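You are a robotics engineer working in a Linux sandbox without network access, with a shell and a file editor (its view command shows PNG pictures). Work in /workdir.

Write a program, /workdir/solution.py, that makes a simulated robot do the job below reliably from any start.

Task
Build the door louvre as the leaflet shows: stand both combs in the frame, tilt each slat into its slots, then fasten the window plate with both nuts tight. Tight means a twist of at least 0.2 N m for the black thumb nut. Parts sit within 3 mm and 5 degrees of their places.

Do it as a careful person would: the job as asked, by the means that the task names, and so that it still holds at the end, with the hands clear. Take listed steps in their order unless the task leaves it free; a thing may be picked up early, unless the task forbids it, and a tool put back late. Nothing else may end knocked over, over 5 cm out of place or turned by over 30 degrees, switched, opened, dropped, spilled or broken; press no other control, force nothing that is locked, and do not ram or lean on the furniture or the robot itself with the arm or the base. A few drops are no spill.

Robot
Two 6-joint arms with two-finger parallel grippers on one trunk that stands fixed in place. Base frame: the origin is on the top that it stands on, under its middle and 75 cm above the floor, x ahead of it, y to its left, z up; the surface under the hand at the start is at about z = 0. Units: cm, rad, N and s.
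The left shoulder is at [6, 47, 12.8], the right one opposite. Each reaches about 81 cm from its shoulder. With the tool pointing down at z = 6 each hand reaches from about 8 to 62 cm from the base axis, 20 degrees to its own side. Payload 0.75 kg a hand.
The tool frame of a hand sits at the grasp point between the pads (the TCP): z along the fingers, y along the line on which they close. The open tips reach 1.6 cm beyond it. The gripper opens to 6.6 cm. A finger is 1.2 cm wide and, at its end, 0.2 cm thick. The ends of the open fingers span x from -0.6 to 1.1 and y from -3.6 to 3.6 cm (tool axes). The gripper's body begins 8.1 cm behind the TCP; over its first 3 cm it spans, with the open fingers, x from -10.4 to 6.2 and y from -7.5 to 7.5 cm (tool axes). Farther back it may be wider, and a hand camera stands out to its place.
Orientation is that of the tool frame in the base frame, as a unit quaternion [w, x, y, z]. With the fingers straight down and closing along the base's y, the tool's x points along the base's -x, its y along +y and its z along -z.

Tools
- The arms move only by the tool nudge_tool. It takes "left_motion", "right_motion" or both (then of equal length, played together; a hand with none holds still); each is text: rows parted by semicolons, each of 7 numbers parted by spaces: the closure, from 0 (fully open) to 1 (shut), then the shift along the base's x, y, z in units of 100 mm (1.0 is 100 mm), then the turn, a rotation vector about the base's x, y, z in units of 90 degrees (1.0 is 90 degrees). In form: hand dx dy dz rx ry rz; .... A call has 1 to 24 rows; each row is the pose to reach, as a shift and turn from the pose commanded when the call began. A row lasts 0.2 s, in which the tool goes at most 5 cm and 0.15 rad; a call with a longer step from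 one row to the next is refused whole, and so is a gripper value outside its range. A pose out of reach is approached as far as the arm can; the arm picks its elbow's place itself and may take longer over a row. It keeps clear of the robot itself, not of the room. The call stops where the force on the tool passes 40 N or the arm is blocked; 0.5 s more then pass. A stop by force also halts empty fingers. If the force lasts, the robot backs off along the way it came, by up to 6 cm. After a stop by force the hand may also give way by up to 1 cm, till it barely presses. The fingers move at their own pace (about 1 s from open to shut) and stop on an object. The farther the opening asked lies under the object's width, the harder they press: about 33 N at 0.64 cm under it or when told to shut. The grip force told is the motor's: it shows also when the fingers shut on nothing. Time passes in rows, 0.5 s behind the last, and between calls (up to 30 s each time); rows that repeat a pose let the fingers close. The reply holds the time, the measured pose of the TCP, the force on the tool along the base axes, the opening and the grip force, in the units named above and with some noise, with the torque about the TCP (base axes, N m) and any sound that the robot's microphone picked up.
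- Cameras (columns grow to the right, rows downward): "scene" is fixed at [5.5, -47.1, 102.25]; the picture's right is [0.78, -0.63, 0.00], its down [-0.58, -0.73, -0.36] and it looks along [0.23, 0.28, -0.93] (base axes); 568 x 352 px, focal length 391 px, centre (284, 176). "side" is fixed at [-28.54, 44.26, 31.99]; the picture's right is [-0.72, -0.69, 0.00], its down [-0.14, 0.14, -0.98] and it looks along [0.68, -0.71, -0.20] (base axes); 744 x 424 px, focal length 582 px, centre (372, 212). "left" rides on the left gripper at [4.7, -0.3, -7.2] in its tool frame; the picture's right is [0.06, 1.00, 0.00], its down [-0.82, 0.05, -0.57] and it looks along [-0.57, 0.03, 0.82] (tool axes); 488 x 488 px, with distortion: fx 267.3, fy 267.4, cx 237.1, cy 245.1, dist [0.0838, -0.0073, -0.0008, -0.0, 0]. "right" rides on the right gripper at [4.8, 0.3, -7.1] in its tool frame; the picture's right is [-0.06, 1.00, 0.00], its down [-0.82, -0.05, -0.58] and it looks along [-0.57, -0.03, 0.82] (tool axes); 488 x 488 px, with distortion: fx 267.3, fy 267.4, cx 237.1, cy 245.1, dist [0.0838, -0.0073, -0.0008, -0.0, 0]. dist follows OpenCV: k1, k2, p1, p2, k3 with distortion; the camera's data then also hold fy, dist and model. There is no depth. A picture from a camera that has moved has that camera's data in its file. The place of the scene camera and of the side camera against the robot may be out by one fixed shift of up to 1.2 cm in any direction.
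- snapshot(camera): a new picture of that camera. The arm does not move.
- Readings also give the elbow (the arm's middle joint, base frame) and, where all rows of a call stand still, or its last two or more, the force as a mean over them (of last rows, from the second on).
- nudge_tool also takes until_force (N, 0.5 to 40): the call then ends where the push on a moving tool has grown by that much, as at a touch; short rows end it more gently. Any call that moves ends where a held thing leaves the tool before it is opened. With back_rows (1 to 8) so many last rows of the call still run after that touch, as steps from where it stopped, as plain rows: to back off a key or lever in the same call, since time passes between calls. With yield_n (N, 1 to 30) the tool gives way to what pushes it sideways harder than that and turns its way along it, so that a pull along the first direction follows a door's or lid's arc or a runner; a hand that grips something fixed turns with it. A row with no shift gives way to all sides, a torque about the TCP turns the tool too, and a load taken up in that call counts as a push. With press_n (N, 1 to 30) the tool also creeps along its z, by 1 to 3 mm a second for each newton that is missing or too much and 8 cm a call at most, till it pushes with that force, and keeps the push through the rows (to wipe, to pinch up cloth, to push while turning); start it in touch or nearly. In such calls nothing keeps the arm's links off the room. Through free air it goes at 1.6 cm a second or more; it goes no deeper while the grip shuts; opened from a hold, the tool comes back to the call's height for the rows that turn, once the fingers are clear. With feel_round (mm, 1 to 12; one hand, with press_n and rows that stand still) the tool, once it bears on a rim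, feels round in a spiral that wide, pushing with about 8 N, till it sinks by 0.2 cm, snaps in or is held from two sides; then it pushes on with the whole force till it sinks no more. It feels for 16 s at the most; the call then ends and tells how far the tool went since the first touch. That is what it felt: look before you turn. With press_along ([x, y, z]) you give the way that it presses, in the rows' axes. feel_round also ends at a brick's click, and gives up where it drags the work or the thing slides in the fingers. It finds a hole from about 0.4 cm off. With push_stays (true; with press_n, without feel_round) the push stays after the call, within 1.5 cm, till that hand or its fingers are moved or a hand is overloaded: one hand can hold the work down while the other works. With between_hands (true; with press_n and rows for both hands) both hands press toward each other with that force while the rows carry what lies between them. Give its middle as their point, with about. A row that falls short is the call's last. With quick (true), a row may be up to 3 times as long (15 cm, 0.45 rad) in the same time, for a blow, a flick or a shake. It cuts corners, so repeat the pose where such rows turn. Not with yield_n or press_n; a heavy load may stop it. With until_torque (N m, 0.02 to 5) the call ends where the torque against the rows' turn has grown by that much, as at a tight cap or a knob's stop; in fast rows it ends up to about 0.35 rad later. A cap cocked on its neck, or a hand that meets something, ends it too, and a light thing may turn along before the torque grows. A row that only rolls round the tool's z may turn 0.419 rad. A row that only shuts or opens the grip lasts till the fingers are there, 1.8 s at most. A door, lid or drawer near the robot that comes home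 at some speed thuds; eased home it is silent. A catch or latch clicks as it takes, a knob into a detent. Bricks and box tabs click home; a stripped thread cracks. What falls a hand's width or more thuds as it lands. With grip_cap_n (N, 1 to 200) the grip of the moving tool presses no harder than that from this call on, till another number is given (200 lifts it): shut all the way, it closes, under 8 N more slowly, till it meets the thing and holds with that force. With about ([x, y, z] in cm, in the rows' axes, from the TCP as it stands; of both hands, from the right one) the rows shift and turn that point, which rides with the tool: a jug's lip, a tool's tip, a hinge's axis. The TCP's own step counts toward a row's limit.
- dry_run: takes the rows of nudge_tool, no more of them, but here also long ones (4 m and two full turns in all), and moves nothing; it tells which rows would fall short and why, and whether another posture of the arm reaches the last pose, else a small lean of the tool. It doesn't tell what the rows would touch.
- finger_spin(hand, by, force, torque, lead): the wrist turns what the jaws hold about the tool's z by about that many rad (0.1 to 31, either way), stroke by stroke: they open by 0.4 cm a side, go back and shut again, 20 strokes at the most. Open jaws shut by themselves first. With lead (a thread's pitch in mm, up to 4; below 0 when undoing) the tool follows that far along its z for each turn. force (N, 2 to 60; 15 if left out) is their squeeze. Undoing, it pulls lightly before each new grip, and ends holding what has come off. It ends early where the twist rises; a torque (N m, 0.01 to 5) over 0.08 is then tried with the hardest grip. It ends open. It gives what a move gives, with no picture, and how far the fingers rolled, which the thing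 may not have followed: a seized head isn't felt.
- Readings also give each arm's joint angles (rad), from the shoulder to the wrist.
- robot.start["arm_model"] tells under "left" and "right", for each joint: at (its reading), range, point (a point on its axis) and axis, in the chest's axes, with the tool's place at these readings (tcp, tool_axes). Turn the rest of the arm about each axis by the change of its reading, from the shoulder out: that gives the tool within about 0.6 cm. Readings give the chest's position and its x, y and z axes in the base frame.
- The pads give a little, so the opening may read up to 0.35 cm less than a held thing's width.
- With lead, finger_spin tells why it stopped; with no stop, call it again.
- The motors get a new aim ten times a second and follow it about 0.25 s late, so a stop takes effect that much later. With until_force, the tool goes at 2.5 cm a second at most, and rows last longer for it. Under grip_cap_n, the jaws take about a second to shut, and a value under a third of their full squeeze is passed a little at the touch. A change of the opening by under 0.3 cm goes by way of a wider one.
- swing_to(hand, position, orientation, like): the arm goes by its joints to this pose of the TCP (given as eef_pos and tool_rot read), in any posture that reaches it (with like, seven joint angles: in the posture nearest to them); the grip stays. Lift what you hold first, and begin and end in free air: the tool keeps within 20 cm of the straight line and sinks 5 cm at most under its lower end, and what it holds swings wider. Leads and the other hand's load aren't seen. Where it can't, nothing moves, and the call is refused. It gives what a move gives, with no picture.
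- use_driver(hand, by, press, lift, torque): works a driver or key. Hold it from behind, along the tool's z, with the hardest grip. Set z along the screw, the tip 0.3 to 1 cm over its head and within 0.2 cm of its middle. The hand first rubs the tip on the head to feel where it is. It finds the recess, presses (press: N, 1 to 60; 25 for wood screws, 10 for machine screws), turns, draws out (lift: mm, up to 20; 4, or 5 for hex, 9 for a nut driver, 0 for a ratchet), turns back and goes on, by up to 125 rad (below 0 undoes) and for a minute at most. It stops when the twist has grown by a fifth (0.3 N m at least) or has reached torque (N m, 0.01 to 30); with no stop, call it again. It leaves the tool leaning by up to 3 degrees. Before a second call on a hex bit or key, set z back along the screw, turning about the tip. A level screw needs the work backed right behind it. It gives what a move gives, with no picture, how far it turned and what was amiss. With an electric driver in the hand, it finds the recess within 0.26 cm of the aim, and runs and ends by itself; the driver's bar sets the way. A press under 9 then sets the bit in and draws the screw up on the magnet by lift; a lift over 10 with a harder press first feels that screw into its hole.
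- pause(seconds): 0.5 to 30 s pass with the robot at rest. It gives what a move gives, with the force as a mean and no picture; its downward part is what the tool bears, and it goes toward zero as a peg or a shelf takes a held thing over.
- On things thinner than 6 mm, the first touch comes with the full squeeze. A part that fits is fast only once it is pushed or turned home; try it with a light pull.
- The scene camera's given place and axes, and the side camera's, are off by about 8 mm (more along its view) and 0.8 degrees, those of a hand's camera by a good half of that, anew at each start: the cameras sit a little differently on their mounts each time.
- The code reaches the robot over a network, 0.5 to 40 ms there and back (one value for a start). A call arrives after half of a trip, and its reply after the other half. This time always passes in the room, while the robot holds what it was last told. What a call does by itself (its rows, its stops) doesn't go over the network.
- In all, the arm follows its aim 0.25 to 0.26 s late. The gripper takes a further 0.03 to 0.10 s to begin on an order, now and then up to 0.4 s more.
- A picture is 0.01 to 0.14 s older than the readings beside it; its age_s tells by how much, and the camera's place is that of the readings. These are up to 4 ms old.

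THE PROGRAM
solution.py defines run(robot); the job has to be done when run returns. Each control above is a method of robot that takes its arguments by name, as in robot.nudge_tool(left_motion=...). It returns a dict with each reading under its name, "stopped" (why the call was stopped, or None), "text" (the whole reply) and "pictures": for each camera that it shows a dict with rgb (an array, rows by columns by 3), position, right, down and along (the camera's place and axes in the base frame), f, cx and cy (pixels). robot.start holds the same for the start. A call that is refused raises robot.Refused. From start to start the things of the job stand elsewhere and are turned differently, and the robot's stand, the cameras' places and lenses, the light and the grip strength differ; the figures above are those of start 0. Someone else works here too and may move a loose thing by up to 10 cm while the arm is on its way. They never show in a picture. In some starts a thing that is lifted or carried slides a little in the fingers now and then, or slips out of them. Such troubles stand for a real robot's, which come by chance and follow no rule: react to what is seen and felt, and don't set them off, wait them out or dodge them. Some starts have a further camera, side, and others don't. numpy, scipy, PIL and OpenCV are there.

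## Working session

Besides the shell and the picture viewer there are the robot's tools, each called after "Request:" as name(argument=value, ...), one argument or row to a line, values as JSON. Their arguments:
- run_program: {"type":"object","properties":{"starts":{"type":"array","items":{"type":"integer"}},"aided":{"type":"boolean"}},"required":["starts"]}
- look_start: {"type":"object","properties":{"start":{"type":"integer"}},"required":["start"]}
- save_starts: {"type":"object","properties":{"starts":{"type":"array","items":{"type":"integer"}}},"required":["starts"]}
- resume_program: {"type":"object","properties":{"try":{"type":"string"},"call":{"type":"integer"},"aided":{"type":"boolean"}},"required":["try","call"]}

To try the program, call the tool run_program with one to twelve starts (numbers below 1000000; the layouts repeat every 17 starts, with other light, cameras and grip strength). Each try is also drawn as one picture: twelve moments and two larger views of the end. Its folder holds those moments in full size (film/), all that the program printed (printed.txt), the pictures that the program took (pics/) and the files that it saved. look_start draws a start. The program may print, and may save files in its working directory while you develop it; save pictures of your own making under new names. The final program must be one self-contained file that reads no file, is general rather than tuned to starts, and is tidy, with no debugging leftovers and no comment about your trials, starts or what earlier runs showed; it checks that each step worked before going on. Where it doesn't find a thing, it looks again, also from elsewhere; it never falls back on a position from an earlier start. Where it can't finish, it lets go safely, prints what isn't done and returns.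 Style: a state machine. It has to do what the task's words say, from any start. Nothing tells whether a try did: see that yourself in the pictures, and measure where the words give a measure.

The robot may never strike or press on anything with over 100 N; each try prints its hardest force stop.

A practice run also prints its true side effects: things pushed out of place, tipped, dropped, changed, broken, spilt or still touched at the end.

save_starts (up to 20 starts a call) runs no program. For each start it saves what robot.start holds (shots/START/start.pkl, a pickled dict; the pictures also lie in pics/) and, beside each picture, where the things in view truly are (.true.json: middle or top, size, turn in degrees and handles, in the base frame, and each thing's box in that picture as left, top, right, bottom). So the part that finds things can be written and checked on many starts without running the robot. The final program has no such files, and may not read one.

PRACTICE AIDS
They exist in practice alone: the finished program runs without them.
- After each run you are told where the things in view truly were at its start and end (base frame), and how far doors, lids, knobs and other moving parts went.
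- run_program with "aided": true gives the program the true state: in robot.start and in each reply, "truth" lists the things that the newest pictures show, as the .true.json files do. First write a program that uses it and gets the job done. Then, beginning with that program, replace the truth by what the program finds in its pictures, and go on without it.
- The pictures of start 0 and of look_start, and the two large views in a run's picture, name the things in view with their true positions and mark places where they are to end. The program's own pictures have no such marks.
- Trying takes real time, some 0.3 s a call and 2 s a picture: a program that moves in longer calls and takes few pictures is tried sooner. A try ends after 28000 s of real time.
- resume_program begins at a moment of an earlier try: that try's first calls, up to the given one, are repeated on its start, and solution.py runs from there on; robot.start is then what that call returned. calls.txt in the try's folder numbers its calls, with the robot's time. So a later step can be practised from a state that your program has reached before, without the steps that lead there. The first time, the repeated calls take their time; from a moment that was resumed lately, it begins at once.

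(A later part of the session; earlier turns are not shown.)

```bash
cd /workdir; cat src/20_vision.py
```

```text
# ---------------------------------------------------------------------------------------------
# Fitting shapes to pictures
# ---------------------------------------------------------------------------------------------

class View:
    """A picture with its lens. Bodies are (shape, pose in the camera's frame)."""

    BINS = 8

    def __init__(self, picture):
        self.rgb = np.asarray(picture["rgb"], np.float32)[..., :3]
        self.size = np.array(self.rgb.shape[1::-1])
        self.told = axes(picture["right"], picture["down"], picture["along"], picture["position"])
        self.focal = np.array([picture["f"], picture.get("fy", picture["f"])], float)
        self.centre = np.array([picture["cx"], picture["cy"]], float)
        self.dist = np.array(picture.get("dist", np.zeros(5)), float)
        self.soft = cv2.GaussianBlur(self.rgb, (0, 0), 0.7)
        self.light = float(np.percentile(self.soft[::4, ::4, 1], 85)) / 170
        self.blocked = np.zeros(self.rgb.shape[:2], np.uint8)
        red, green, blue = np.log(cv2.GaussianBlur(self.rgb, (0, 0), 1.0) + 8).transpose(2, 0, 1)
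        self.is_blue = (blue - green > 0.2) & (blue - red > 0.42)
        self.is_green = (green - red > 0.16) & (green - blue > 0.07)
        self.is_yellow = (green - blue > 0.55) & (red - green > 0.05) & (red - green < 0.33)
        self.tint = np.hypot(green - red, blue - green)
        self.nearest = {}

    def project(self, points):
        depth = np.maximum(points[..., 2], 0.05)
        x, y = points[..., 0] / depth, points[..., 1] / depth
        k1, k2, p1, p2, k3 = self.dist
        r = np.minimum(x * x + y * y, 4.0)
        grow = 1 + r * (k1 + r * (k2 + r * k3))
        return np.stack([x * grow + 2 * p1 * x * y + p2 * (r + 2 * x * x),
                         y * grow + p1 * (r + 2 * y * y) + 2 * p2 * x * y], -1) * self.focal + self.centre

    def rays(self, pixels):
        lens = np.array([[self.focal[0], 0, self.centre[0]], [0, self.focal[1], self.centre[1]], [0, 0, 1]])
        flat = cv2.undistortPoints(np.array(pixels, float).reshape(-1, 1, 2), lens, self.dist)
        return np.c_[flat.reshape(-1, 2), np.ones(len(flat))]

    def at(self, image, pixels):
        index = np.clip(np.round(pixels).astype(int), 0, self.size - 1)
        return image[index[..., 1], index[..., 0]]

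    def shows(self, points, margin=3):
        """Which points fall in the picture, clear of the hand's own fingers."""
        pixels = self.project(points)
        inside = ((pixels >= margin) & (pixels < self.size - margin)).all(-1) & (points[..., 2] > 1)
        return inside & (self.at(self.blocked, pixels) == 0)

    def hidden(self, points, bodies):
        hidden = np.zeros(len(points), bool)
        for shape, pose in bodies:
            into = inv(pose)
            hidden |= shape.hides(into[:3, 3], carry(into, points))
        return hidden

    def outline(self, bodies, screens=()):
        """The bodies' visible edges: points, directions, deviations in pixels and body numbers."""
        rows = []
        for number, (shape, pose) in enumerate(bodies):
            points = carry(pose, shape.table[:, :3])
            table = shape.table[self.shows(points)]
            points = carry(pose, table[:, :3])
            along, face, other, twin = (table[:, i:i + 3] @ pose[:3, :3].T for i in (3, 6, 9, 12))
            sight = unit(points)
            front, beside = (sight * face).sum(1) < 1e-6, (sight * other).sum(1) < 0
            keep = (front != beside) | (front & (table[:, 15] > 0))
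            keep &= np.abs((sight * along).sum(1)) < 0.97
            normal = unit(np.cross(sight, along))
            width = np.abs((twin * normal).sum(1)) * self.focal[0] / points[:, 2] * beside
            keep &= front | (width > 2.5) | ~twin.any(1)
            sigma = 0.5 + np.where(width < 3.5, 0.6 * width, 0.5)
            rows.append(np.c_[points, along, sigma, np.full(len(sigma), number),
                              np.full(len(sigma), shape.blue)][keep])
        rows = np.vstack(rows)
        return rows[~self.hidden(rows[:, :3], list(bodies) + list(screens))]

    def linearise(self, rows, pivot):
        """Pixels, edge normals and how the pixels move with a twist in the pivot's frame."""
        points = rows[:, :3]
        pixels = self.project(points)
        slope = np.stack([(self.project(points + 1e-3 * e) - pixels) * 1e3 for e in np.eye(3)], -1)
        along = unit(np.einsum("nij,nj->ni", slope, rows[:, 3:6]))
        slope = slope @ pivot[:3, :3]
        lever = carry(inv(pivot), points)
        motion = np.concatenate([slope, np.cross(lever[:, None], slope)], -1)
        return pixels, np.c_[-along[:, 1], along[:, 0]], motion

    def nearest_edges(self, blue):
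        """For each edge direction and pixel, the nearest edge pixel of that direction."""
        if blue not in self.nearest:
            logs = np.log(cv2.GaussianBlur(self.rgb, (0, 0), 1.0) + 30 * self.light)
            gx, gy = (cv2.Sobel(logs, cv2.CV_32F, *order) * 125 for order in ((1, 0), (0, 1)))
            found = cv2.Canny(gx.astype(np.int16), gy.astype(np.int16), 25, 50, L2gradient=True) > 0
            near_blue = cv2.dilate(self.is_blue.astype(np.uint8), np.ones((5, 5), np.uint8)) > 0
            found &= (self.blocked == 0) & (near_blue | (not blue))
            angle = 0.5 * np.arctan2((2 * gx * gy).sum(2), (gx * gx - gy * gy).sum(2))
            maps = []
            for k in range(self.BINS):
                edges = found & (np.abs(np.sin(angle - k * np.pi / self.BINS)) < 0.36)
                edges[0, 0] = True
                label = cv2.distanceTransformWithLabels((~edges).astype(np.uint8), cv2.DIST_L2, 3,
                                                        labelType=cv2.DIST_LABEL_PIXEL)[1]
                maps.append(np.argwhere(edges)[:, ::-1].astype(np.int16)[label - 1])
            self.nearest[blue] = np.array(maps)
        return self.nearest[blue]

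    def search(self, rows, pivot, cov, tries):
        """Pulls many guesses onto the nearest edges and gives the best distinct twists."""
        rng = np.random.default_rng(0)
        rows = rows[rng.permutation(len(rows))[:260]]
        pixels, normal, motion = self.linearise(rows, pivot)
        across = np.einsum("ni,nij->nj", normal, motion)
        bins = np.round(np.arctan2(normal[:, 1], normal[:, 0]) * self.BINS / np.pi).astype(int) % self.BINS
        kinds = [(self.nearest_edges(blue), rows[:, 8] == blue) for blue in (False, True)
                 if (rows[:, 8] == blue).any()]
        guess = rng.standard_normal((tries, 6)) @ np.linalg.cholesky(cov).T * 1.2
        guess[0] = 0
        prior = np.linalg.inv(cov)
        for reach in (14, 10, 7, 5, 4, 3, 2.5, 2, 2):
            now = pixels + np.einsum("nij,tj->tni", motion, guess)
            index = np.clip(np.round(now).astype(int), 0, self.size - 1)
            miss = np.zeros_like(now)
            for maps, mine in kinds:
                miss[:, mine] = maps[bins[mine], index[:, mine, 1], index[:, mine, 0]] - now[:, mine]
            near = 1 / (1 + (miss ** 2).sum(2) / reach ** 2) ** 2
            weight = near / (4 * reach ** 2)
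            normal_eq = (weight[:, :, None] * across).transpose(0, 2, 1) @ across + prior
            pull = (weight * (miss * normal).sum(2)) @ across - guess @ prior
            guess = guess + np.linalg.solve(normal_eq, pull[..., None])[..., 0]
        score = near.mean(1) - 0.004 * ((guess @ prior) * guess).sum(1)
        best = []
        for i in np.argsort(-score):
            if len(best) == 3 or score[i] < score.max() - 0.12:
                break
            if all(np.abs(across @ (guess[i] - other)).max() > 4 for other in best):
                best.append(guess[i])
        return best

    def edge_offsets(self, pixels, normal, reach):
        """How far along each normal the nearest clear edge lies; NaN where there is none."""
        steps = np.arange(-reach - 1.5, reach + 1.6, 0.5)
        profile = 0
        for side in (-1.0, 0.0, 1.0):
            grid = (pixels + side * normal[:, ::-1] * (1, -1))[:, None] + steps[:, None] * normal[:, None]
            grid = grid.astype(np.float32)
            profile = profile + cv2.remap(self.soft, grid[..., 0], grid[..., 1], cv2.INTER_LINEAR,
                                          borderMode=cv2.BORDER_REPLICATE) / 3
        slope = np.linalg.norm(profile[:, 4:] - profile[:, :-4], axis=2)
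        contrast = slope / (profile[:, 2:-2].mean(2) + 40 * self.light)
        left, mid, right = slope[:, :-2], slope[:, 1:-1], slope[:, 2:]
        peak = (mid >= left) & (mid > right) & (contrast[:, 1:-1] > 0.09)
        offset = steps[3:-3] + 0.25 * (left - right) / np.minimum(left - 2 * mid + right, -1e-6)
        merit = np.where(peak, np.sqrt(np.minimum(contrast[:, 1:-1], 0.6)) / (1 + (offset / reach) ** 2 * 3), 0)
        pick = np.arange(len(pixels)), merit.argmax(1)
        return np.where(merit[pick] > 0, offset[pick], np.nan)

    def refine(self, bodies, screens, pivot, cov, six):
        """Sub-pixel fit from a close guess."""
        prior = np.linalg.inv(cov)
        fit = Fit(pivot, len(bodies))
        for stage, reach in enumerate((4, 3, 2, 2)):
            change = pivot @ twist(six) @ inv(pivot)
            if stage % 2 == 0:
                rows = self.outline([(shape, change @ pose) for shape, pose in bodies], screens)
                if len(rows) < 12:
                    return fit
                back = inv(change)
                points, along = carry(back, rows[:, :3]), rows[:, 3:6] @ back[:3, :3].T
            rows[:, :3], rows[:, 3:6] = carry(change, points), along @ change[:3, :3].T
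            pixels, normal, motion = self.linearise(rows, pivot @ shift(*six[:3]))
            across = np.einsum("ni,nij->nj", normal, motion)
            offset = self.edge_offsets(pixels, normal, reach)
            seen, offset, step = ~np.isnan(offset), np.nan_to_num(offset), np.zeros(6)
            for _ in range(4):
                miss = (offset - across @ step) / (rows[:, 6] * reach * 0.6)
                weight = seen / (1 + miss ** 2) ** 2 / rows[:, 6] ** 2 / 4
                information = (across * weight[:, None]).T @ across
                step = np.linalg.solve(information + prior, across.T @ (weight * offset) - prior @ six)
            six = untwist(moved(twist(six), step))
        good = seen & (np.abs(offset - across @ step) < 0.5 + rows[:, 6])
        owner = rows[:, 7].astype(int)
        fit.six, fit.pose, fit.information = six, pivot @ twist(six), information
        fit.visible = np.bincount(owner, minlength=len(bodies))
        fit.matched = np.bincount(owner, good, minlength=len(bodies))
        fit.share, fit.surprise = good.mean(), float(six @ prior @ six)
        fit.cov = np.linalg.inv(information + prior)
        return fit

    def fit(self, bodies, pivot, cov, screens=(), tries=60):
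        """Moves the bodies as one, by a twist of this covariance in the pivot's frame, onto the edges."""
        rows = self.outline(bodies, screens)
        if len(rows) < 12:
            return Fit(pivot, len(bodies))
        guesses = self.search(rows, pivot, cov, tries) if tries else [np.zeros(6)]
        fits = [self.refine(bodies, screens, pivot, cov, six) for six in guesses]
        return max(fits, key=lambda fit: fit.matched.sum() / max(fit.visible.sum(), 0.7 * len(rows))
                   - 0.003 * fit.surprise)


class Fit:
    """The outcome of a fit: the pivot's new pose, and how many edge points agree with it."""

    def __init__(self, pose, bodies):
        self.pose, self.six = pose, np.zeros(6)
        self.information, self.cov = np.zeros((6, 6)), np.eye(6)
        self.visible, self.matched = np.zeros(bodies), np.zeros(bodies)
        self.share, self.surprise = 0.0, 0.0

    def good(self, share=0.55, points=30):
        return self.share >= share and self.matched.sum() >= points
```

```bash
cd /workdir; cat src/30_arm.py
```

```text
# ---------------------------------------------------------------------------------------------
# The arms
# ---------------------------------------------------------------------------------------------

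class Trouble(Exception):
    """A step did not work. The message says how; the remedy is the state to go on with, if there is a special one."""

    def __init__(self, message, remedy=None):
        super().__init__(message)
        self.remedy = remedy


class Linkage:
    """An arm as its readings describe it. Joints: waist, shoulder, elbow, forearm, wrist, roll."""

    AXES = (EZ, EY, EY, EZ, EY, EZ)
    USED = [0, 1, 3, 4, 5, 6]

    def __init__(self, start, side):
        model = start["arm_model"][side]
        at, point, self.range = (np.array(model[key])[self.USED] for key in ("at", "point", "range"))
        way = np.sign(model["axis"][0][2])
        self.sense = np.array([way, 1, 1, way, 1, way])
        self.shoulder = point[1] + EZ * start["chest position"][2]
        self.upper = (point[2] - point[1]) @ (turn(EZ * way * at[0]) @ turn(EY * at[1]))[:3, :3]
        self.fore = np.linalg.norm(point[4] - point[2])
        self.hand = np.linalg.norm(model["tcp"] - point[4])
        self.links = [shift(*self.shoulder), shift(), shift(*self.upper), shift(z=self.fore), shift(), shift()]

    def frames(self, joints):
        frames, pose = [], np.eye(4)
        for link, axis, angle in zip(self.links, self.AXES, joints):
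            pose = pose @ link @ turn(axis * angle)
            frames.append(pose)
        return frames + [pose @ shift(z=self.hand)]

    def forward(self, joints):
        return self.frames(joints)[-1]

    def backward(self, pose):
        x, y, z = pose[:3, 3] - self.hand * pose[:3, 2] - self.shoulder
        upper, tilt = np.linalg.norm(self.upper), np.arctan2(self.upper[0], self.upper[2])
        bend = np.arccos(np.clip((x * x + y * y + z * z - upper ** 2 - self.fore ** 2)
                                 / (2 * upper * self.fore), -1, 1))
        line = np.arctan2(np.hypot(x, y), z) - np.arctan2(self.fore * np.sin(bend), upper + self.fore * np.cos(bend))
        waist = np.arctan2(y, x)
        wrist = (turn(EZ * waist) @ turn(EY * (line + bend))).T @ pose
        return np.array([waist, line - tilt, bend + tilt, np.arctan2(wrist[1, 2], wrist[0, 2]),
                         np.arccos(np.clip(wrist[2, 2], -1, 1)), np.arctan2(wrist[2, 1], -wrist[2, 0])])

    def margin(self, joints):
        """How far the joints are from their stops, a stretched elbow and a straight wrist."""
        low, high = self.range.T
        return min((joints - low).min(), (high - joints).min(), joints[2] - 0.5, joints[4] - 0.3)

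    def weights(self, joints):
        """About what the arm's own weight loads each joint with, in N m."""
        frames = self.frames(joints)
        elbow, wrist, tool = (frames[i][:3, 3] for i in (2, 4, 6))
        masses = [(0.8, (self.shoulder + elbow) / 2, 1), (0.7, (elbow + wrist) / 2, 2), (0.9, (wrist + tool) / 2, 5)]
        loads = np.zeros(6)
        for j, (frame, axis) in enumerate(zip(frames, self.AXES)):
            x, y, _ = sum(mass * (place - frame[:3, 3]) for mass, place, last in masses if last >= j)
            loads[j] = 0.098 * (frame[:3, :3] @ axis) @ (-y, x, 0)
        return loads


class Calibration:
    """A Kalman filter for what the readings miss: joint zeros, sag, the arm's place, the camera's mount."""

    ZEROS, SAG, PLACE, MOUNT = slice(0, 6), slice(6, 12), slice(12, 18), slice(18, 24)
    PIVOT = shift(35, -15, 0)

    def __init__(self, linkage, mount):
        self.linkage, self.nominal_mount = linkage, mount
        self.state = np.zeros(24)
        self.cov = np.diag(np.r_[0.01, 0.012, 0.012, 0.03, 0.03, 0.06, 0, 0.001, 0.003, 0.006, 0.006, 0,
                                 1.6, 1.6, 0.4, 0.01, 0.01, 0.015, 0.4, 0.4, 0.4, 0.007, 0.007, 0.007] ** 2)

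    def place(self, state):
        return self.PIVOT @ twist(state[self.PLACE]) @ inv(self.PIVOT)

    def mount(self, state=None):
        return self.nominal_mount @ twist((self.state if state is None else state)[self.MOUNT])

    def tool(self, joints, state=None, loads=None):
        state = self.state if state is None else state
        loads = self.linkage.weights(joints) if loads is None else loads
        return self.place(state) @ self.linkage.forward(joints + state[self.ZEROS] + state[self.SAG] * loads)

    def joints(self, tool):
        true = self.linkage.backward(inv(self.place(self.state)) @ tool)
        return true - self.state[self.ZEROS] - self.state[self.SAG] * self.linkage.weights(true)

    def camera_model(self, joints):
        loads = self.linkage.weights(joints)
        return lambda state: self.tool(joints, state, loads) @ self.mount(state)

    @staticmethod
    def slopes(model, state):
        into = inv(model(state))
        changes = np.array([into @ model(state + 1e-5 * step) for step in np.eye(len(state))])
        return np.c_[changes[:, :3, 3], changes[:, 2, 1], changes[:, 0, 2], changes[:, 1, 0]].T / 1e-5

    def doubt(self, model):
        """The covariance of the pose that the model gives, in that pose's frame."""
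        slopes = self.slopes(model, self.state)
        return slopes @ self.cov @ slopes.T

    def learn(self, model, seen, noise):
        state = self.state
        for _ in range(2):
            slopes = self.slopes(model, state)
            gain = self.cov @ slopes.T @ np.linalg.inv(slopes @ self.cov @ slopes.T + noise)
            state = self.state + gain @ (untwist(inv(model(state)) @ seen) + slopes @ (state - self.state))
        self.state, self.cov = state, self.cov - gain @ slopes @ self.cov


class Friction:
    """A Kalman filter for how far each joint's command has to lead it, moving up or down."""

    def __init__(self):
        self.state = np.r_[np.zeros(7), np.full(4, -0.003), 0, 0.005, 0.012, 0.009, 0.0035, 0.0035, 0.005]
        self.cov = np.diag(np.repeat([0.004, 0.002, 0.002], 6) ** 2)

    @staticmethod
    def terms(loads, way):
        return np.c_[np.eye(6), np.diag(loads), np.diag(way)]

    def lead(self, loads, way):
        return self.terms(loads, way) @ self.state

    def way(self, loads, lead):
        """Where each joint stands in its dead band, from -1 to 1."""
        return np.clip((lead - self.lead(loads, np.zeros(6))) / np.maximum(self.state[12:], 0.002), -1, 1)

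    def learn(self, loads, way, lead, travel, noise):
        self.cov[:6, :6] += np.eye(6) * (0.0007 + 0.002 * min(travel, 1.0)) ** 2
        pushed = np.abs(way) == 1
        terms = self.terms(loads, way)[pushed]
        gain = self.cov @ terms.T @ np.linalg.inv(terms @ self.cov @ terms.T + noise[np.ix_(pushed, pushed)])
        self.state = self.state + gain @ (lead[pushed] - terms @ self.state)
        self.cov = self.cov - gain @ terms @ self.cov


class Arm:
    """One arm. Its poses are true ones, in the kit's world; load is the part that it holds."""

    OPEN = 6.6
    DEAD = np.array([0.001, 0.001, 0.001, 0.003, 0.002, 0.004])

    def __init__(self, start, side):
        self.side, self.linkage, self.friction, self.load = side, Linkage(start, side), Friction(), None
        self.read(start)
        self.command, self.opening, self.aim, self.adrift = self.told, self.OPEN, self.joints, True
        self.calibration = Calibration(self.linkage, inv(self.told) @ View(start["pictures"][side]).told)

    def read(self, reply):
        w, x, y, z = reply[self.side + "_tool_rot"]
        self.told = shift(*reply[self.side + "_eef_pos"]) @ turn(Rotation.from_quat([x, y, z, w]).as_rotvec())
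        self.joints = self.linkage.backward(self.told)
        self.width, self.squeeze = reply[self.side + "_gripper_width"], reply[self.side + "_grasp_force"]
        self.force = np.array(reply[self.side + "_force"])

    @property
    def pose(self):
        return self.calibration.tool(self.joints)

    @property
    def camera(self):
        return self.pose @ self.calibration.mount()

    def margin(self, *poses):
        return min(self.linkage.margin(self.calibration.joints(pose)) for pose in poses)

    def miss(self, pose):
        """How far the fingertips are from where this pose would put them."""
        return carry(self.pose, TIP) - carry(pose, TIP)

    def points(self):
        """Points on the hand and its load, in the tool's frame."""
        load = [carry(self.load.grip, self.load.shape.table[::12, :3])] if self.load else []
        return np.vstack([hand_points(self.width), *load])

    def path(self):
        return Path(self)

    def lose_command(self):
        """After a stop, or a call that moves the arm by itself, its command is only known roughly."""
        self.command, self.aim, self.adrift = self.told, self.joints, True

    def commands(self, path):
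        """The poses to command so that the joints, in spite of their friction, follow the path."""
        way = self.friction.way(self.linkage.weights(self.joints), self.linkage.backward(self.command) - self.joints)
        anchor, pushed, rows = self.joints, np.zeros(6), []
        for joints, opening in path:
            moving = np.abs(joints - anchor) > np.where((joints - anchor) * pushed > 0, 0, self.DEAD)
            way = np.where(moving, np.sign(joints - anchor), way)
            anchor, pushed = np.where(moving, joints, anchor), np.where(moving, way, pushed)
            lead = self.friction.lead(self.linkage.weights(anchor), way)
            rows.append((self.linkage.forward(anchor + lead), opening, pushed, joints))
        return rows

    def learn_friction(self, pushed, travel):
        """The tool's aim scatters in its turn about the TCP, which is no friction and is weighed less."""
        turns = np.array([self.linkage.backward(self.told @ turn(0.004 * axis)) - self.joints for axis in np.eye(3)])
        lead = self.linkage.backward(self.command) - self.joints
        self.friction.learn(self.linkage.weights(self.joints), pushed, lead, travel,
                            turns.T @ turns + np.eye(6) * 0.0012 ** 2)


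class Path(list):
    """An arm's rows of (joints, opening), built up from where it was last aimed."""

    def __init__(self, arm):
        super().__init__()
        self.arm, self.joints, self.opening = arm, arm.aim, arm.opening

    @property
    def end(self):
        return self.arm.calibration.tool(self.joints)

    def add(self, joints):
        self.joints = joints
        self.append((joints, self.opening))
        return self

    def to(self, pose):
        return self.add(self.arm.calibration.joints(pose))

    def swing(self, pose, terrain):
        """Goes there by the joints, easing in and out, and higher where something is in the way."""
        calibration, parts = self.arm.calibration, np.linspace(0, 1, 21)
        poses = [calibration.tool(self.joints + (calibration.joints(pose) - self.joints) * part) for part in parts]
        lack = np.maximum(2.0 - terrain.clearance(np.array([carry(p, self.arm.points()) for p in poses])), 0)
        lack = np.maximum(lack - lack[0] * (1 - parts) ** 4 - lack[-1] * parts ** 4, 0)[1:-1, None]
        tents = np.minimum(parts / parts[1:-1, None], (1 - parts) / (1 - parts[1:-1, None]))
        poses = [shift(z=rise) @ p for rise, p in zip((lack * np.sin(tents * np.pi / 2)).max(0), poses)]
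        steps = np.linalg.norm(np.array([gap(a, b) for a, b in zip(poses, poses[1:])]).reshape(-1, 2, 3), axis=2)
        rows = np.r_[0, np.cumsum((steps / (4.3, 0.138)).max(1) + 1e-6)]
        speeds = np.r_[0.5, np.ones(max(int(np.ceil(rows[-1])) - 1, 0)), 0.5]
        joints = np.array([calibration.joints(p) for p in poses])
        for row in np.cumsum(speeds) / speeds.sum() * rows[-1]:
            self.add(np.array([np.interp(row, rows, angles) for angles in joints.T]))
        return self

    def line(self, pose, step=1.5):
        """Goes there straight, by rows of this length."""
        start = self.end
        six = gap(start, pose)
        count = int(np.ceil(max(np.linalg.norm(six[:3]) / step, np.linalg.norm(six[3:]) / 0.13, 0.01) - 0.005))
        for part in np.arange(1, count + 1) / count:
            self.to(moved(start, six * part))
        return self

    def by(self, vector, step=1.5):
        return self.line(shift(*vector) @ self.end, step)

    def back(self, distance, step=1.5):
        return self.line(self.end @ shift(z=-distance), step)

    def wait(self, rows=1):
        for _ in range(rows):
            self.add(self.joints)
        return self

    def fingers(self, opening):
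        """Sets the opening from the next row on."""
        self.opening = min(opening, self.arm.OPEN)
        return self


class Body:
    """Both arms: plays their paths and keeps track of what was commanded."""

    def __init__(self, robot):
        self.robot = robot
        self.left, self.right = self.arms = [Arm(robot.start, side) for side in ("left", "right")]

    def other(self, arm):
        return self.left if arm is self.right else self.right

    def take(self, reply):
        for arm in self.arms:
            arm.read(reply)
        return reply

    def anchor(self, arm):
        """Gives the arm a known command again."""
        joints = arm.joints + arm.friction.lead(arm.linkage.weights(arm.joints), np.zeros(6))
        command = arm.linkage.forward(joints)
        x, y, z, w = Rotation.from_matrix(command[:3, :3]).as_quat()
        try:
            self.take(self.robot.swing_to(hand=arm.side, position=command[:3, 3].tolist(), orientation=[w, x, y, z],
                                          like=np.insert(joints * arm.linkage.sense, 2, 0.0).tolist()))
        except self.robot.Refused:
            return
        arm.command, arm.aim, arm.adrift = command, arm.joints, False

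    def play(self, *paths, **options):
        """Plays the paths together; gives the joints' last ways, or None if the robot stopped."""
        rows = {path.arm: self.within_limits(path.arm, path.arm.commands(path)) for path in paths if path}
        count = max(map(len, rows.values()), default=0)
        for first in range(0, count, 24):
            chunks = {arm: [mine[min(i, len(mine) - 1)] for i in range(first, min(first + 24, count))]
                      for arm, mine in rows.items()}
            motions = {arm.side + "_motion": ";".join(self.row(arm, *row[:2]) for row in chunk)
                       for arm, chunk in chunks.items()}
            stopped = self.take(self.robot.nudge_tool(**motions, **options))["stopped"]
            for arm, chunk in chunks.items():
                arm.command, arm.opening, _, arm.aim = chunk[-1]
                if stopped:
                    arm.lose_command()
            if stopped:
                return None
        return {arm: mine[-1][2] for arm, mine in rows.items()}

    def move(self, *paths):
        """Plays paths through free air."""
        for path in paths:
            if path.arm.adrift:
                self.anchor(path.arm)
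        before = {arm: arm.joints for arm in self.arms}
        ways = self.play(*self.staggered(*paths) if len(paths) == 2 else paths)
        if ways is None:
            raise Trouble("a move was stopped")
        for arm, pushed in ways.items():
            if np.linalg.norm(arm.miss(arm.calibration.tool(arm.aim))) > 2.0:
                arm.aim = arm.joints
                raise Trouble("the %s hand fell short" % arm.side)
            arm.learn_friction(pushed, np.abs(arm.joints - before[arm]).max())

    def push(self, path, **options):
        """Plays a path that may meet something; gives how far the fingertips are from its end."""
        self.play(path, **options)
        path.arm.aim = path.arm.joints
        return path.arm.miss(path.end)

    def approach(self, path, pose, way, within):
        """Comes to the pose along the way, and once more while the fingertips are not within reach of it."""
        for _ in range(3):
            self.move(path.line(shift(*-way) @ pose).line(pose, 0.5))
            if np.linalg.norm(path.arm.miss(pose)) < within:
                break
            path = path.arm.path()

    def grip(self, arm, opening, **options):
        """Moves the fingers alone and waits for them."""
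        arm.opening = min(opening, arm.OPEN)
        row = self.row(arm, arm.command, arm.opening)
        if self.take(self.robot.nudge_tool(**{arm.side + "_motion": row}, **options))["stopped"]:
            arm.lose_command()
        arm.aim = arm.joints

    def spin(self, arm, angle, **options):
        """Turns a nut with the fingers; tells whether the twist rose to the torque asked for."""
        reply = self.take(self.robot.finger_spin(hand=arm.side, by=angle, lead=PITCH_MM * np.sign(angle), **options))
        arm.lose_command()
        arm.opening = arm.width
        return "torque" in (reply["stopped"] or "")

    @staticmethod
    def staggered(first, second):
        """Lets one of two paths wait as long as it takes for the hands to keep apart."""
        clouds = [[carry(path.arm.calibration.tool(joints), path.arm.points())
                   for joints in [path.arm.aim] + [row[0] for row in path]] for path in (first, second)]
        apart = np.array([[cdist(a, b).min() for b in clouds[1]] for a in clouds[0]])
        time = np.arange(len(first) + len(second) + 1)

        def merit(delay):
            rows = np.clip(time + min(delay, 0), 0, len(first)), np.clip(time - max(delay, 0), 0, len(second))
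            return np.minimum(apart[rows], 5).min() - 0.01 * max(len(first) - min(delay, 0), len(second) + max(delay, 0))

        delay = max(range(-len(second), len(first) + 1), key=merit)
        late = second if delay > 0 else first
        late[:0] = [(late.arm.aim, late.arm.opening)] * abs(delay)
        return first, second

    @staticmethod
    def within_limits(arm, rows):
        """Splits the rows that are longer than the robot takes."""
        out, last = [], arm.command
        for pose, *rest in rows:
            six = gap(last, pose)
            count = int(max(np.linalg.norm(six[:3]) / 4.9, np.linalg.norm(six[3:]) / 0.148)) + 1
            out += [(moved(last, six * (i + 1) / count), *rest) for i in range(count)]
            last = pose
        return out

    @staticmethod
    def row(arm, pose, opening):
        six = gap(arm.command, pose) / np.repeat([10, np.pi / 2], 3)
        return " ".join("%.6f" % value for value in (1 - opening / arm.OPEN, *six))
```

```bash
cd /workdir; cat src/40_bench.py src/45_search.py
```

```text
# ---------------------------------------------------------------------------------------------
# What lies where
# ---------------------------------------------------------------------------------------------

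class Part:
    """A thing on the bench. Grip is its pose in the tool that holds it, seat that in the frame once fitted."""

    def __init__(self, shape, place=None):
        self.shape, self.place = shape, place
        self.holder, self.grip, self.seat, self.on_rest = None, None, None, place is not None

    @property
    def pose(self):
        return self.holder.pose @ self.grip if self.holder else self.place

    @pose.setter
    def pose(self, pose):
        self.place, self.grip = pose, inv(self.holder.pose) @ pose if self.holder else None

    def give_to(self, arm):
        pose = self.pose
        if self.holder:
            self.holder.load = None
        if arm:
            arm.load = self
        self.holder, self.on_rest = arm, False
        self.pose = pose


def kit_parts(board):
    rests = ([(BOARD, shift()), (FRAME, FRAME_REST), (PLATE, PLATE_REST)]
             + [(COMB, rest) for rest in COMB_RESTS] + [(SLAT, rest) for rest in SLAT_RESTS])
    return [Part(shape, board @ rest) for shape, rest in rests]


def find_board(view):
    """The kitting board's pose in a fixed camera's picture, from its green and the blue combs; or None."""
    cell, into = 0.5, inv(view.told)
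    ground = np.stack(np.meshgrid(np.arange(-10, 90, cell), np.arange(-90, 70, cell), [2.0]), -1)[:, :, 0]
    points = carry(into, ground)
    green, blue = ((view.at(mask, view.project(points)) & view.shows(points)).astype(np.float32)
                   for mask in (view.is_green, view.is_blue))
    patch = np.stack(np.meshgrid(*[np.arange(-45, 45.1, cell)] * 2, [0.0]), -1)[:, :, 0]

    def covers(pose, half):
        return (np.abs(carry(inv(pose), patch)[..., :2]) < half).all(-1).astype(np.float32)

    guesses = []
    for yaw in range(0, 360, 3):
        combs = sum(covers(rz(yaw) @ rest, np.add(COMB_HALF, 0.5)) for rest in COMB_RESTS)
        score = (cv2.filter2D(green, -1, covers(rz(yaw), BOARD_HALF), borderType=cv2.BORDER_CONSTANT)
                 + cv2.filter2D(blue, -1, 3 * combs, borderType=cv2.BORDER_CONSTANT))
        guesses.append((score.max(), yaw, *ground.reshape(-1, 3)[score.argmax(), :2]))
    _, yaw, x, y = max(guesses)
    board = into @ shift(x, y) @ rz(yaw)
    for cov, tries in ((spread(1.2, (0.8, 0.8, 2)), 400), (spread(0.3, 0.4), 20)):
        fit = view.fit([(part.shape, part.pose) for part in kit_parts(board)], board, cov, tries=tries)
        board = fit.pose
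    board = view.told @ board
    return shift(*board[:2, 3]) @ turn(EZ * np.arctan2(board[1, 0], board[0, 0])) if fit.good(0.45, 400) else None


class Bench:
    """The parts, and the looks that keep them and the arms' calibration up to date."""

    def __init__(self, robot, body):
        self.robot, self.body, self.parts = robot, body, []

    def lay_out(self, board):
        self.parts = kit_parts(board) + [Part(NUT), Part(NUT)]
        self.board, self.frame = self.parts[:2]
        self.frame.seat = shift()

    def picture(self, camera):
        return View(self.robot.snapshot(camera=camera)["pictures"][camera])

    def known(self, *besides):
        return [part for part in self.parts if part.pose is not None and part not in besides]

    def terrain(self, *besides, spare=1.5):
        bodies = [(part.shape, part.pose) for part in self.known(*besides) if not part.holder]
        return Terrain(bodies + [(LEAFLET, self.board.pose)], spare)

    @staticmethod
    def bodies(view, parts):
        return [(part.shape, inv(view.camera) @ part.pose) for part in parts]

    def learn_mount(self, arm, view):
        """Finds the camera's place on the hand from where the fingers show."""
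        calibration = arm.calibration
        mount = calibration.mount()
        fit = view.fit([(finger_edges(arm.width), inv(mount))], np.eye(4), spread(0.4, 0.35), tries=120)
        if fit.good(0.85):
            calibration.learn(calibration.mount, mount @ inv(fit.pose), fit.cov + spread(0.05, 0.1))
        return fit.good(0.85)

    def look(self, arm, view=None):
        """Takes a picture with the hand's camera and calibrates the arm on the parts that lie still."""
        view = view or self.picture(arm.side)
        view.camera = arm.camera
        for hand in self.body.arms:
            block_fingers(view, inv(hand.pose) @ view.camera, hand.width)
        model = arm.calibration.camera_model(arm.joints)
        doubt = arm.calibration.doubt(model)
        still = [part for part in self.parts if part.on_rest or part.seat is not None]
        tries = int(np.clip(200 * np.sqrt(np.trace(doubt[:3, :3])), 20, 600))
        fit = view.fit(self.bodies(view, still), np.eye(4), doubt + spread(0.12, 0.25),
                       self.bodies(view, self.known(*still)), tries)
        view.kit, view.calibrated = fit, fit.good(0.6, 120)
        if view.calibrated:
            arm.calibration.learn(model, view.camera @ inv(fit.pose), fit.cov + spread(0.025, 0.05))
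            view.camera = arm.camera
        return view

    def measure(self, view, part, cov, guess=None, tries=40):
        """Fits one part near a guess, with this covariance in its own frame; the fit's pose is in the world."""
        pose = inv(view.camera) @ (part.pose if guess is None else guess)
        fit = view.fit([(part.shape, pose)], pose, cov, self.bodies(view, self.known(part)), tries)
        fit.pose = view.camera @ fit.pose
        return fit

    def update(self, view, part, cov, share=0.7, points=25):
        """Moves the part to where the picture shows it; tells whether it does."""
        fit = self.measure(view, part, cov, tries=120)
        if fit.good(share, points):
            part.pose = fit.pose
        return fit.good(share, points)

    def follow_frame(self, view):
        """The frame has a little play in its stops; moves it, with all that is in it, to where it shows."""
        parts = [part for part in self.parts if part.seat is not None]
        rest = inv(view.camera) @ self.board.pose @ FRAME_REST
        fit = view.fit([(part.shape, rest @ part.seat) for part in parts], rest,
                       spread((0.1, 0.1, 0.05), (0.1, 0.1, 0.3)), self.bodies(view, self.known(*parts)), 20)
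        for part in parts if fit.good(0.6, 60) else ():
            part.pose = view.camera @ fit.pose @ part.seat
        return view


class Finder:
    """Finds a loose part in a hand camera's picture, wherever and however it has come to lie."""

    CELL, LEVELS = 0.2, (0.0, BOARD_TOP, 2.7, BOARD_TOP + WALL_TOP + 0.1)
    NUT_TILTS = [rz(yaw) @ rx(tilt) for tilt in (25, 55, 90, 135) for yaw in range(0, 360, 45)]

    def __init__(self, bench, view, part):
        self.bench, self.view, self.part, self.nut = bench, view, part, part.shape is NUT
        self.logs = np.log(view.soft + 20 * view.light)
        self.terrain = bench.terrain(part, spare=0)
        self.coloured = view.is_blue if part.shape.blue else ~(view.is_green | view.is_blue)
        self.unexplained = 1 - view.blocked
        if self.nut:
            self.coloured = self.coloured & (view.soft.mean(2) < 105 * view.light)
        else:
            for pixel in view.project(view.outline(bench.bodies(view, bench.known(part)))[:, :3]):
                cv2.circle(self.unexplained, np.round(pixel).astype(int).tolist(), 3, 0, -1)

    def dark_spots(self, pixels, shown):
        dark = (self.view.at(self.coloured, pixels) & shown).astype(np.float32)
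        inner, outer = (cv2.GaussianBlur(dark, (0, 0), size / self.CELL) for size in (0.7, 1.8))
        yield shift(), (inner - outer) / 2

    def outlines(self, pixels, shown):
        """Correlates the edges' directions, as doubled angles, with those of the part's upper face."""
        plan = cv2.remap(self.logs, pixels.astype(np.float32), None, cv2.INTER_LINEAR)
        plan = plan - 0.7 * plan.mean(2, keepdims=True)
        slope = (cv2.Sobel(plan, cv2.CV_32F, 1, 0) + 1j * cv2.Sobel(plan, cv2.CV_32F, 0, 1)) ** 2
        field = shown * -slope.sum(2) / (np.abs(slope).sum(2) + 0.1)
        real, imaginary = (cv2.GaussianBlur(half.astype(np.float32), (0, 0), 1.0) for half in (field.real, field.imag))
        face = self.part.shape.table[self.part.shape.table[:, 8] > 0.5]
        for yaw in range(0, 180, 4):
            place, along = (np.exp(1j * yaw * DEG) * (face[:, i] + 1j * face[:, i + 1]) for i in (0, 3))
            kernel = np.zeros((141, 141), complex)
            cells = np.round(np.array([place.imag, place.real]) / self.CELL).astype(int) + 70
            kernel[tuple(cells)] = along ** 2 * (1 + 2 * np.abs(face[:, 4])) / len(face)
            yield rz(yaw), cv2.filter2D(real, -1, kernel.real) + cv2.filter2D(imaginary, -1, kernel.imag)

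    def guesses(self, count):
        """The likeliest places on the levels that a part can lie on, as (level, pose)."""
        view, board, found, best = self.view, self.bench.board.pose, [], []
        span = int(1.4 * self.part.shape.table[:, 0].max() / self.CELL)
        for level in self.LEVELS:
            grid = np.meshgrid(np.arange(-30, 22, self.CELL), np.arange(-52, 52, self.CELL), level + 0.2 + 0.8 * self.nut)
            ground = carry(board, np.stack(grid, -1)[:, :, 0])
            points, heights = carry(inv(view.camera), ground), self.terrain.under(ground)
            pixels = view.project(points)
            borne = cv2.dilate((np.abs(heights - level) < 0.5).astype(np.uint8), np.ones((span, span))) > 0
            borne &= (heights < level + 1.6) & (np.linalg.norm(points, axis=2) < 40)
            borne &= grid[0][:, :, 0] < BOARD_HALF[0] + 6 * self.nut
            shown = view.shows(points) & (view.at(self.unexplained, pixels) > 0)
            for attitude, score in (self.dark_spots if self.nut else self.outlines)(pixels, shown):
                score = (score * borne).astype(np.float32)
                peaks = (score >= cv2.dilate(score, np.ones((11, 11), np.uint8))) & (score > 0.1)
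                found += [(value, level, shift(*point - board[:3, 3]) @ board @ attitude)
                          for value, point in zip(score[peaks], ground[peaks])]
        for _, level, pose in sorted(found, key=lambda guess: -guess[0]):
            if len(best) < count and all(np.linalg.norm(gap(pose, other) * (1, 1, 1, 4, 4, 4)) > 1.1 for _, other in best):
                best.append((level, pose))
        return best

    def trials(self, level, pose):
        """The poses to fit from, each with its covariance and a bonus for lying as things mostly do."""
        if not self.nut:
            for flip in HALF_TURNS if self.part.shape is COMB else HALF_TURNS[:1]:
                yield pose @ flip, spread((0.4, 0.4, 0.03), (0.3, 0.3, 3)), 0.04
                yield pose @ flip, spread((0.5, 0.5, 0.9), (14, 8, 4)), 0.0
            return
        eye = self.view.camera[:3, 3]
        for attitude in [shift(), rx(180)] + self.NUT_TILTS:
            height = level - carry(attitude, NUT.table[:, :3])[:, 2].min()
            place = shift(*eye + (pose[:3, 3] - eye) * (height - eye[2]) / (pose[2, 3] - eye[2])) @ attitude
            if abs(attitude[2, 2]) > 0.99:
                yield place, spread((0.3, 0.3, 0.04), (0.5, 0.5, 0.01)), 0.04 + 0.02 * attitude[2, 2]
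            else:
                yield place, spread(0.2, (12, 12, 0.01)), 0.0

    def stands_out(self, pose):
        """How well a part at this pose has its own colour, and another one round it, from 0 to 1."""
        view, shape = self.view, self.part.shape
        pose = inv(view.camera) @ pose
        pixels = view.project(carry(pose, shape.table[:, :3]))
        low, high = np.clip([pixels.min(0) - 6, pixels.max(0) + 7], 0, view.size).astype(int)
        window = slice(low[1], high[1]), slice(low[0], high[0])
        grid = np.stack(np.meshgrid(np.arange(low[0], high[0]), np.arange(low[1], high[1])), -1)
        rays = view.rays(grid)
        mask = view.hidden(rays * 200, [(shape, pose)]).reshape(grid.shape[:2]).astype(np.uint8)
        near = rays * (pose[:3, 2] @ pose[:3, 3] / (rays @ pose[:3, 2]))[:, None] if not self.nut else rays * pose[2, 3]
        seen = ~view.hidden(near * 0.97, self.bench.bodies(view, self.bench.known(self.part))).reshape(mask.shape)
        seen &= view.blocked[window] == 0
        inside = (cv2.erode(mask, np.ones((3, 3))) > 0) & seen
        band = (cv2.dilate(mask, np.ones((9, 9))) > cv2.dilate(mask, np.ones((5, 5)))) & seen
        if not inside.any() or not band.any():
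            return 0.0
        logs, weight = self.logs[window], inside.astype(np.float32)[..., None]
        own = cv2.GaussianBlur(logs * weight, (0, 0), 3) / (cv2.GaussianBlur(weight, (0, 0), 3)[..., None] + 1e-6)
        change = np.linalg.norm(logs - own - 0.6 * (logs - own).mean(2, keepdims=True), axis=2)
        return (self.coloured[window] & (change < 0.22))[inside].mean() * (change > 0.09)[band].mean()

    def find(self):
        """The poses at which such a part shows, the likeliest first."""
        bench, view, part, found = self.bench, self.view, self.part, []
        for level, guess in self.guesses(6):
            fits = []
            for pose, cov, bonus in self.trials(level, guess):
                fit = bench.measure(view, part, cov, pose, 20)
                if fit.good(0.5, 15):
                    fit = bench.measure(view, part, cov / 4, fit.pose, 0)
                    enough = max(fit.visible.sum(), 0.22 * len(part.shape.table))
                    fits.append((fit.matched.sum() / enough + bonus, fit.pose))
            for share, pose in sorted(fits, key=lambda fit: -fit[0])[:2]:
                if all(np.linalg.norm(gap(pose, other.pose)[:3]) > 1.5 for other in bench.known(part) if other.shape is part.shape):
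                    found.append((share + 0.5 * (self.stands_out(pose) - 1), pose))
        self.merits = sorted(found, key=lambda fit: -fit[0])
        return [pose for merit, pose in self.merits if merit > 0.73]
```

```bash
cd /workdir; cat src/50_grips.py; cat dev/dbg.py dev/e6.py dev/build.py
```

```text
# ---------------------------------------------------------------------------------------------
# Grips: poses of the tool in a part's frame
# ---------------------------------------------------------------------------------------------

def edge_grip(at, depth=0.0, lean=0.0):
    """From the part's +z side, closing across its y, with the fingertips this far past its middle plane."""
    return shift(at) @ ry(lean) @ shift(z=-depth) @ DOWN @ shift(*-TIP)


def pinch(at, height, lean):
    """From the part's +y side, closing on its faces."""
    return shift(at, height) @ rz(lean) @ axes(-EX, -EZ, -EY) @ shift(*-TIP)


def wheel_grip(depth=0.0, lean=0.0):
    """Across a nut's wheel, whose middle then lies on the tool's axis."""
    return ry(lean) @ shift(z=TIP[2] - depth) @ DOWN


class Blade:
    """How a comb or a slat is handled.

    It is picked by its edges, held on edge by the left hand and pinched by the right one, which
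    slides it down its own y into its seat. The grips hold for any of its flips. Entry is how far
    from the seat it first meets the frame or the combs.
    """

    def __init__(self, thickness, picks, hold, pinched, entry):
        self.thickness, self.picks, self.hold, self.pinched, self.entry = thickness, picks, hold, pinched, entry
        self.held = rx(180) @ edge_grip(hold, 1.0)


BLADES = {COMB: Blade(0.3, (0.05, -2.1, -4.25), 4.35, pinch(0, 0.2, 0), 4.4),
          SLAT: Blade(0.2, (-1.0, -3.0), 3.0, pinch(-1.7, 0.95, 15), 3.7)}
BAR_GRIP = shift(0, np.mean(BAR)) @ edge_grip(-0.4)
FLIPS = {COMB: HALF_TURNS[:2], SLAT: HALF_TURNS, PLATE: HALF_TURNS}
WIDTHS = {COMB: 2 * COMB_HALF[1], SLAT: 2 * SLAT_HALF[1], PLATE: BAR[1] - BAR[0], NUT: 2 * NUT_RADIUS}
DEPTHS = {COMB: 1.0, SLAT: 1.0, PLATE: 0.5, NUT: 0.65}


def pick_grips(shape, side):
    """The grips with which a hand may pick a part up, as (cost, grip with the fingertips at its middle)."""
    leans = (0, 12, -12, 24, -24)
    if shape is NUT:
        return [(abs(lean) / 15 + 3 * (side == "left"), rz(yaw) @ wheel_grip(0, lean))
                for yaw in range(0, 360, 15) for lean in range(-180, 180, 10)]
    if shape is PLATE:
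        return [(0, flip @ BAR_GRIP) for flip in FLIPS[shape] if side == "right"]
    if side == "left":
        return [(abs(lean) / 60, flip @ rx(180) @ edge_grip(BLADES[shape].hold, 0, lean))
                for flip in FLIPS[shape] for lean in leans]
    return [(0.5 + abs(lean) / 60 + 0.1 * rank, flip @ edge_grip(at, 0, lean))
            for flip in FLIPS[shape] for rank, at in enumerate(BLADES[shape].picks) for lean in leans]


def near_seat(shape):
    """The ways a part can sit in its seat or short of it, as (offset, covariance)."""
    if shape in BLADES:
        return [(shift(y=out), spread((0.1, 0.4, 0.05), (1, 1, 1 + out))) for out in range(4)]
    if shape is NUT:
        return [(shift(z=out), spread((0.05, 0.05, 0.3), (1, 1, 0.01))) for out in (0, 0.7)]
    perched = [shift(z=0.65) @ ry(3), shift(z=0.65) @ ry(-3), shift(z=1.3)]
    return [(shift(), spread(0.1, 0.5))] + [(offset, spread((0.3, 0.3, 0.2), (3, 1, 2))) for offset in perched]
import pickle,time,io,base64,traceback,zlib
np.set_printoptions(linewidth=200,suppress=True,precision=2)
D=np.array([1,1,1,57.3,57.3,57.3])
class Spy:
    def __init__(s,robot,n=0): s.r=robot; s.n=n; s.start=robot.start; s.Refused=robot.Refused; s.truth=robot.start.get('truth'); s.clock=0; s.t0=time.time(); s.last=robot.start
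    def __getattr__(s,name):
        def call(**kw):
            s.n+=1
            try: r=getattr(s.r,name)(**kw)
            except s.Refused as e: print('  REFUSED',s.n,name,str(e)[:300]); raise
            if r.get('truth'): s.truth=r['truth']
            s.clock=r.get('clock',s.clock); s.last=r
            extra=[l for l in r.get('text','').split('\n') if l and not l.startswith(('clock','left_','right_','chest','left j','right j','stops so')) ]
            if name!='snapshot' and (extra or r.get('stopped')): print('  SAYS',s.n,name,' | '.join(extra)[:600],'| stopped=',str(r.get('stopped'))[:80])
            return r
        return call
def draw(v,bodies,screens=(),sc=2,text=None):
    im=cv2.resize(np.clip(v.rgb[:,:,::-1],0,255).astype(np.uint8),None,fx=sc,fy=sc,interpolation=cv2.INTER_CUBIC)
    rows=v.outline(bodies,screens) if bodies else []
    if len(rows):
        px,n,_=v.linearise(rows,np.eye(4)); off=v.edge_offsets(px,n,2)
        for p,o,r in zip(px,off,rows):
            c=(0,255,0) if abs(o)<.5+r[6] else (0,0,255)
            cv2.circle(im,tuple(np.round(((p+.5)*sc-.5)*8).astype(int)),7,c,-1,cv2.LINE_AA,3)
    if v.rgb.shape[0]==v.rgb.shape[1]: im=np.ascontiguousarray(im[::-1,::-1])
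    if text: cv2.putText(im,text,(5,40),0,.7,(0,255,255),2)
    return im
SHAPES=dict(COMB=COMB,SLAT=SLAT,PLATE=PLATE,NUT=NUT,FRAME=FRAME,BOARD=BOARD)
CLASSES={c.__name__:c for c in list(globals().values()) if isinstance(c,type) and c.__module__==__name__}
def freeze(obj,robot):
    class P(pickle.Pickler):
        def persistent_id(s,o):
            if o is robot: return 'robot'
            if isinstance(o,type) and CLASSES.get(o.__name__) is o: return 'c:'+o.__name__
            if isinstance(o,Shape): return [k for k,v in SHAPES.items() if v is o][0]
    f=io.BytesIO(); P(f,2).dump(obj); return f.getvalue()
def thaw(data,robot):
    class U(pickle.Unpickler):
        def persistent_load(s,k): return robot if k=='robot' else CLASSES[k[2:]] if k[:2]=='c:' else SHAPES[k]
    return U(io.BytesIO(data)).load()
G={}
def wrap(cls,name):
    def deco(f):
        old=getattr(cls,name); setattr(cls,name,lambda s,*a,**k:f(old,s,*a,**k))
    return deco
def st(tag,a,goal):
    r=G['r']; print('%4d %5.1f %-5s %s'%(r.n,r.clock,tag,a.side[0]),gap(goal@shift(*TIP),a.pose@shift(*TIP))*D,'F',a.force,'w',a.width)
@wrap(Body,'move')
def _(old,s,*paths):
    try: old(s,*paths)
    finally:
        for p in paths: st('move',p.arm,p.end)
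@wrap(Body,'push')
def _(old,s,p,**k): r=old(s,p,**k); st('push',p.arm,p.end); return r
@wrap(Body,'grip')
def _(old,s,a,o,**k): g=a.pose; old(s,a,o,**k); st('grip',a,g)
@wrap(Bench,'look')
def _(old,s,a,view=None):
    v=old(s,a,view); f=v.kit; v.n=G['r'].n; print('%4d       look  %s %.2f %d'%(v.n,a.side[0],f.share,f.matched.sum()),f.six*D)
    open('v%03d%s.pkl'%(v.n,a.side[0]),'wb').write(freeze(dict(bench=s,camera=v.camera),G['r'])); return v
@wrap(Bench,'measure')
def _(old,s,v,part,cov,*a,**k):
    f=old(s,v,part,cov,*a,**k)
    if not G.get('quiet'):
        print('           meas    %.2f %d'%(f.share,f.matched.sum()),f.six*D)
        B=s.bodies(v,s.known(part))+[(part.shape,inv(v.camera)@f.pose)]
        cv2.imwrite('d%03d.jpg'%G['r'].n,draw(v,B,sc=1.5,text='%d %s'%(G['r'].n,G.get('state',''))))
    return f
def traced(name,old):
    def state(s,*a):
        r=G['r']; G['state']=name; print('== %s call %d t %.0f real %.0f steps left %d'%(name,r.n,r.clock,time.time()-r.t0,len(s.steps)))
        open('s%03d.pkl'%r.n,'wb').write(freeze((s,name),r)) if not a else 0
        return old(s,*a)
    state.__name__=name; return state
import re as _re
for _n in STATES: setattr(Job,_n,traced(_n,getattr(Job,_n)))
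def upgrade(b):
    """old pickles -> new bench"""
    if hasattr(b.frame,'fitted'):
        F=b.board.pose@FRAME_REST; old=b.frame.pose
        for p in b.parts:
            p.seat=None
            if p.fitted:
                seats={COMB:COMB_SEATS,SLAT:SLAT_SEATS,PLATE:[PLATE_SEAT],NUT:NUT_SEATS}[p.shape]
                p.seat=min(seats,key=lambda s:np.linalg.norm((old@s-p.pose)[:3,3])); p.pose=F@p.seat
            del p.fitted
        b.frame.seat=shift(); b.frame.pose=F
def begin(robot):
    if RESUME:
        r=G['r']=Spy(robot,RESUME[0]); job,name=thaw(zlib.decompress(base64.b64decode(RESUME[1])),r); upgrade(job.bench); return job,getattr(job,name)
    r=G['r']=Spy(robot); job=Job(r); return job,job.locate
@wrap(Finder,'find')
def _(old,s):
    q=G.get('quiet'); G['quiet']=1; r=old(s); G['quiet']=q; K=shift(36.2,-24.5)@inv(s.bench.board.pose)
    print('           find   ',['%.2f %s %d'%(m,np.round(carry(K,P[:3,3]),1),np.degrees(np.arccos(min(1,P[2,2])))) for m,P in s.merits[:4]])
    cv2.imwrite('d%03d.jpg'%G['r'].n,draw(s.view,[(s.part.shape,inv(s.view.camera)@P) for P in r[:1]],sc=1.5,text='%d find'%G['r'].n)); return r
@wrap(Bench,'follow_frame')
def _(old,s,v):
    a=s.frame.pose; old(s,v); print('           frame          ',gap(a,s.frame.pose)*D,'tot',gap(s.board.pose@FRAME_REST,s.frame.pose)*D); return v
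@wrap(Body,'spin')
def _(old,s,a,*k,**o): g=a.pose; r=old(s,a,*k,**o); st('spin',a,g); return r
@wrap(Job,'check')
def _(old,s):
    try: return old(s)
    finally:
        T=[t for t in G['r'].truth or [] if NAMES[s.part.shape].split()[-1] in t['name'] and ('comb' in t['name'])==(s.part.shape is COMB)]
        c=carry(shift(36.2,-24.5)@FRAME_REST,s.steps[0][1][:3,3]); t=min(T,key=lambda t:np.linalg.norm(t['centre']-c),default=None)
        if t: print('   TRUTH',t['name'],t['centre']-c,t['yaw'],t['tilt'],'  seen',None if s.part.pose is None else gap(s.seat,s.part.pose)*D)
Job.check.__name__='check'
def run(robot):
    job,state=begin(robot); job.run(state); print('END',G['r'].n,G['r'].clock,time.time()-G['r'].t0)
# plate and nuts only, no spinning
def _t(s):
    s.body.grip(s.right,WIDTHS[NUT]+1.0); s.body.push(s.right.path().by(3*EZ,1.0)); return s.check
_t.__name__='tighten'; Job.tighten=traced('tighten',_t)
Job.regrip=traced('regrip',lambda s:s.done)
def run(robot):
    job,state=begin(robot)
    if not RESUME: job.steps=job.steps[11:]
    job.PATIENCE=5
    job.run(state); print('END',G['r'].n,G['r'].clock,time.time()-G['r'].t0)
import glob,sys,re,base64,zlib
s=''.join(open(f).read() for f in sorted(glob.glob('/workdir/src/*.py')))
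args=sys.argv[1:]; res=None
for a in list(args):
    if ':' in a:
        t,n=a.split(':'); args.remove(a)
        res=(int(n),base64.b64encode(zlib.compress(open(glob.glob('/workdir/runs/%s*/s%03d.pkl'%(t,int(n)))[0],'rb').read())).decode())
if args:
    states=[m for m in re.findall(r'\n    def (\w+)\(self(?:, trouble)?\)',s[s.index('class Job'):]) if re.search(r'self\.%s\b(?!\()'%m,s) and m not in ('seat','blade','picks') or m in ('recover','locate')]
    s+='\n\nSTATES=%r\nRESUME=%r\n'%(states,res)
for f in args: s+='\n\n'+open('/workdir/dev/'+f).read()
open('/workdir/solution.py','w').write(s); compile(s,'s','exec'); print(len(s.splitlines()),'lines')
```

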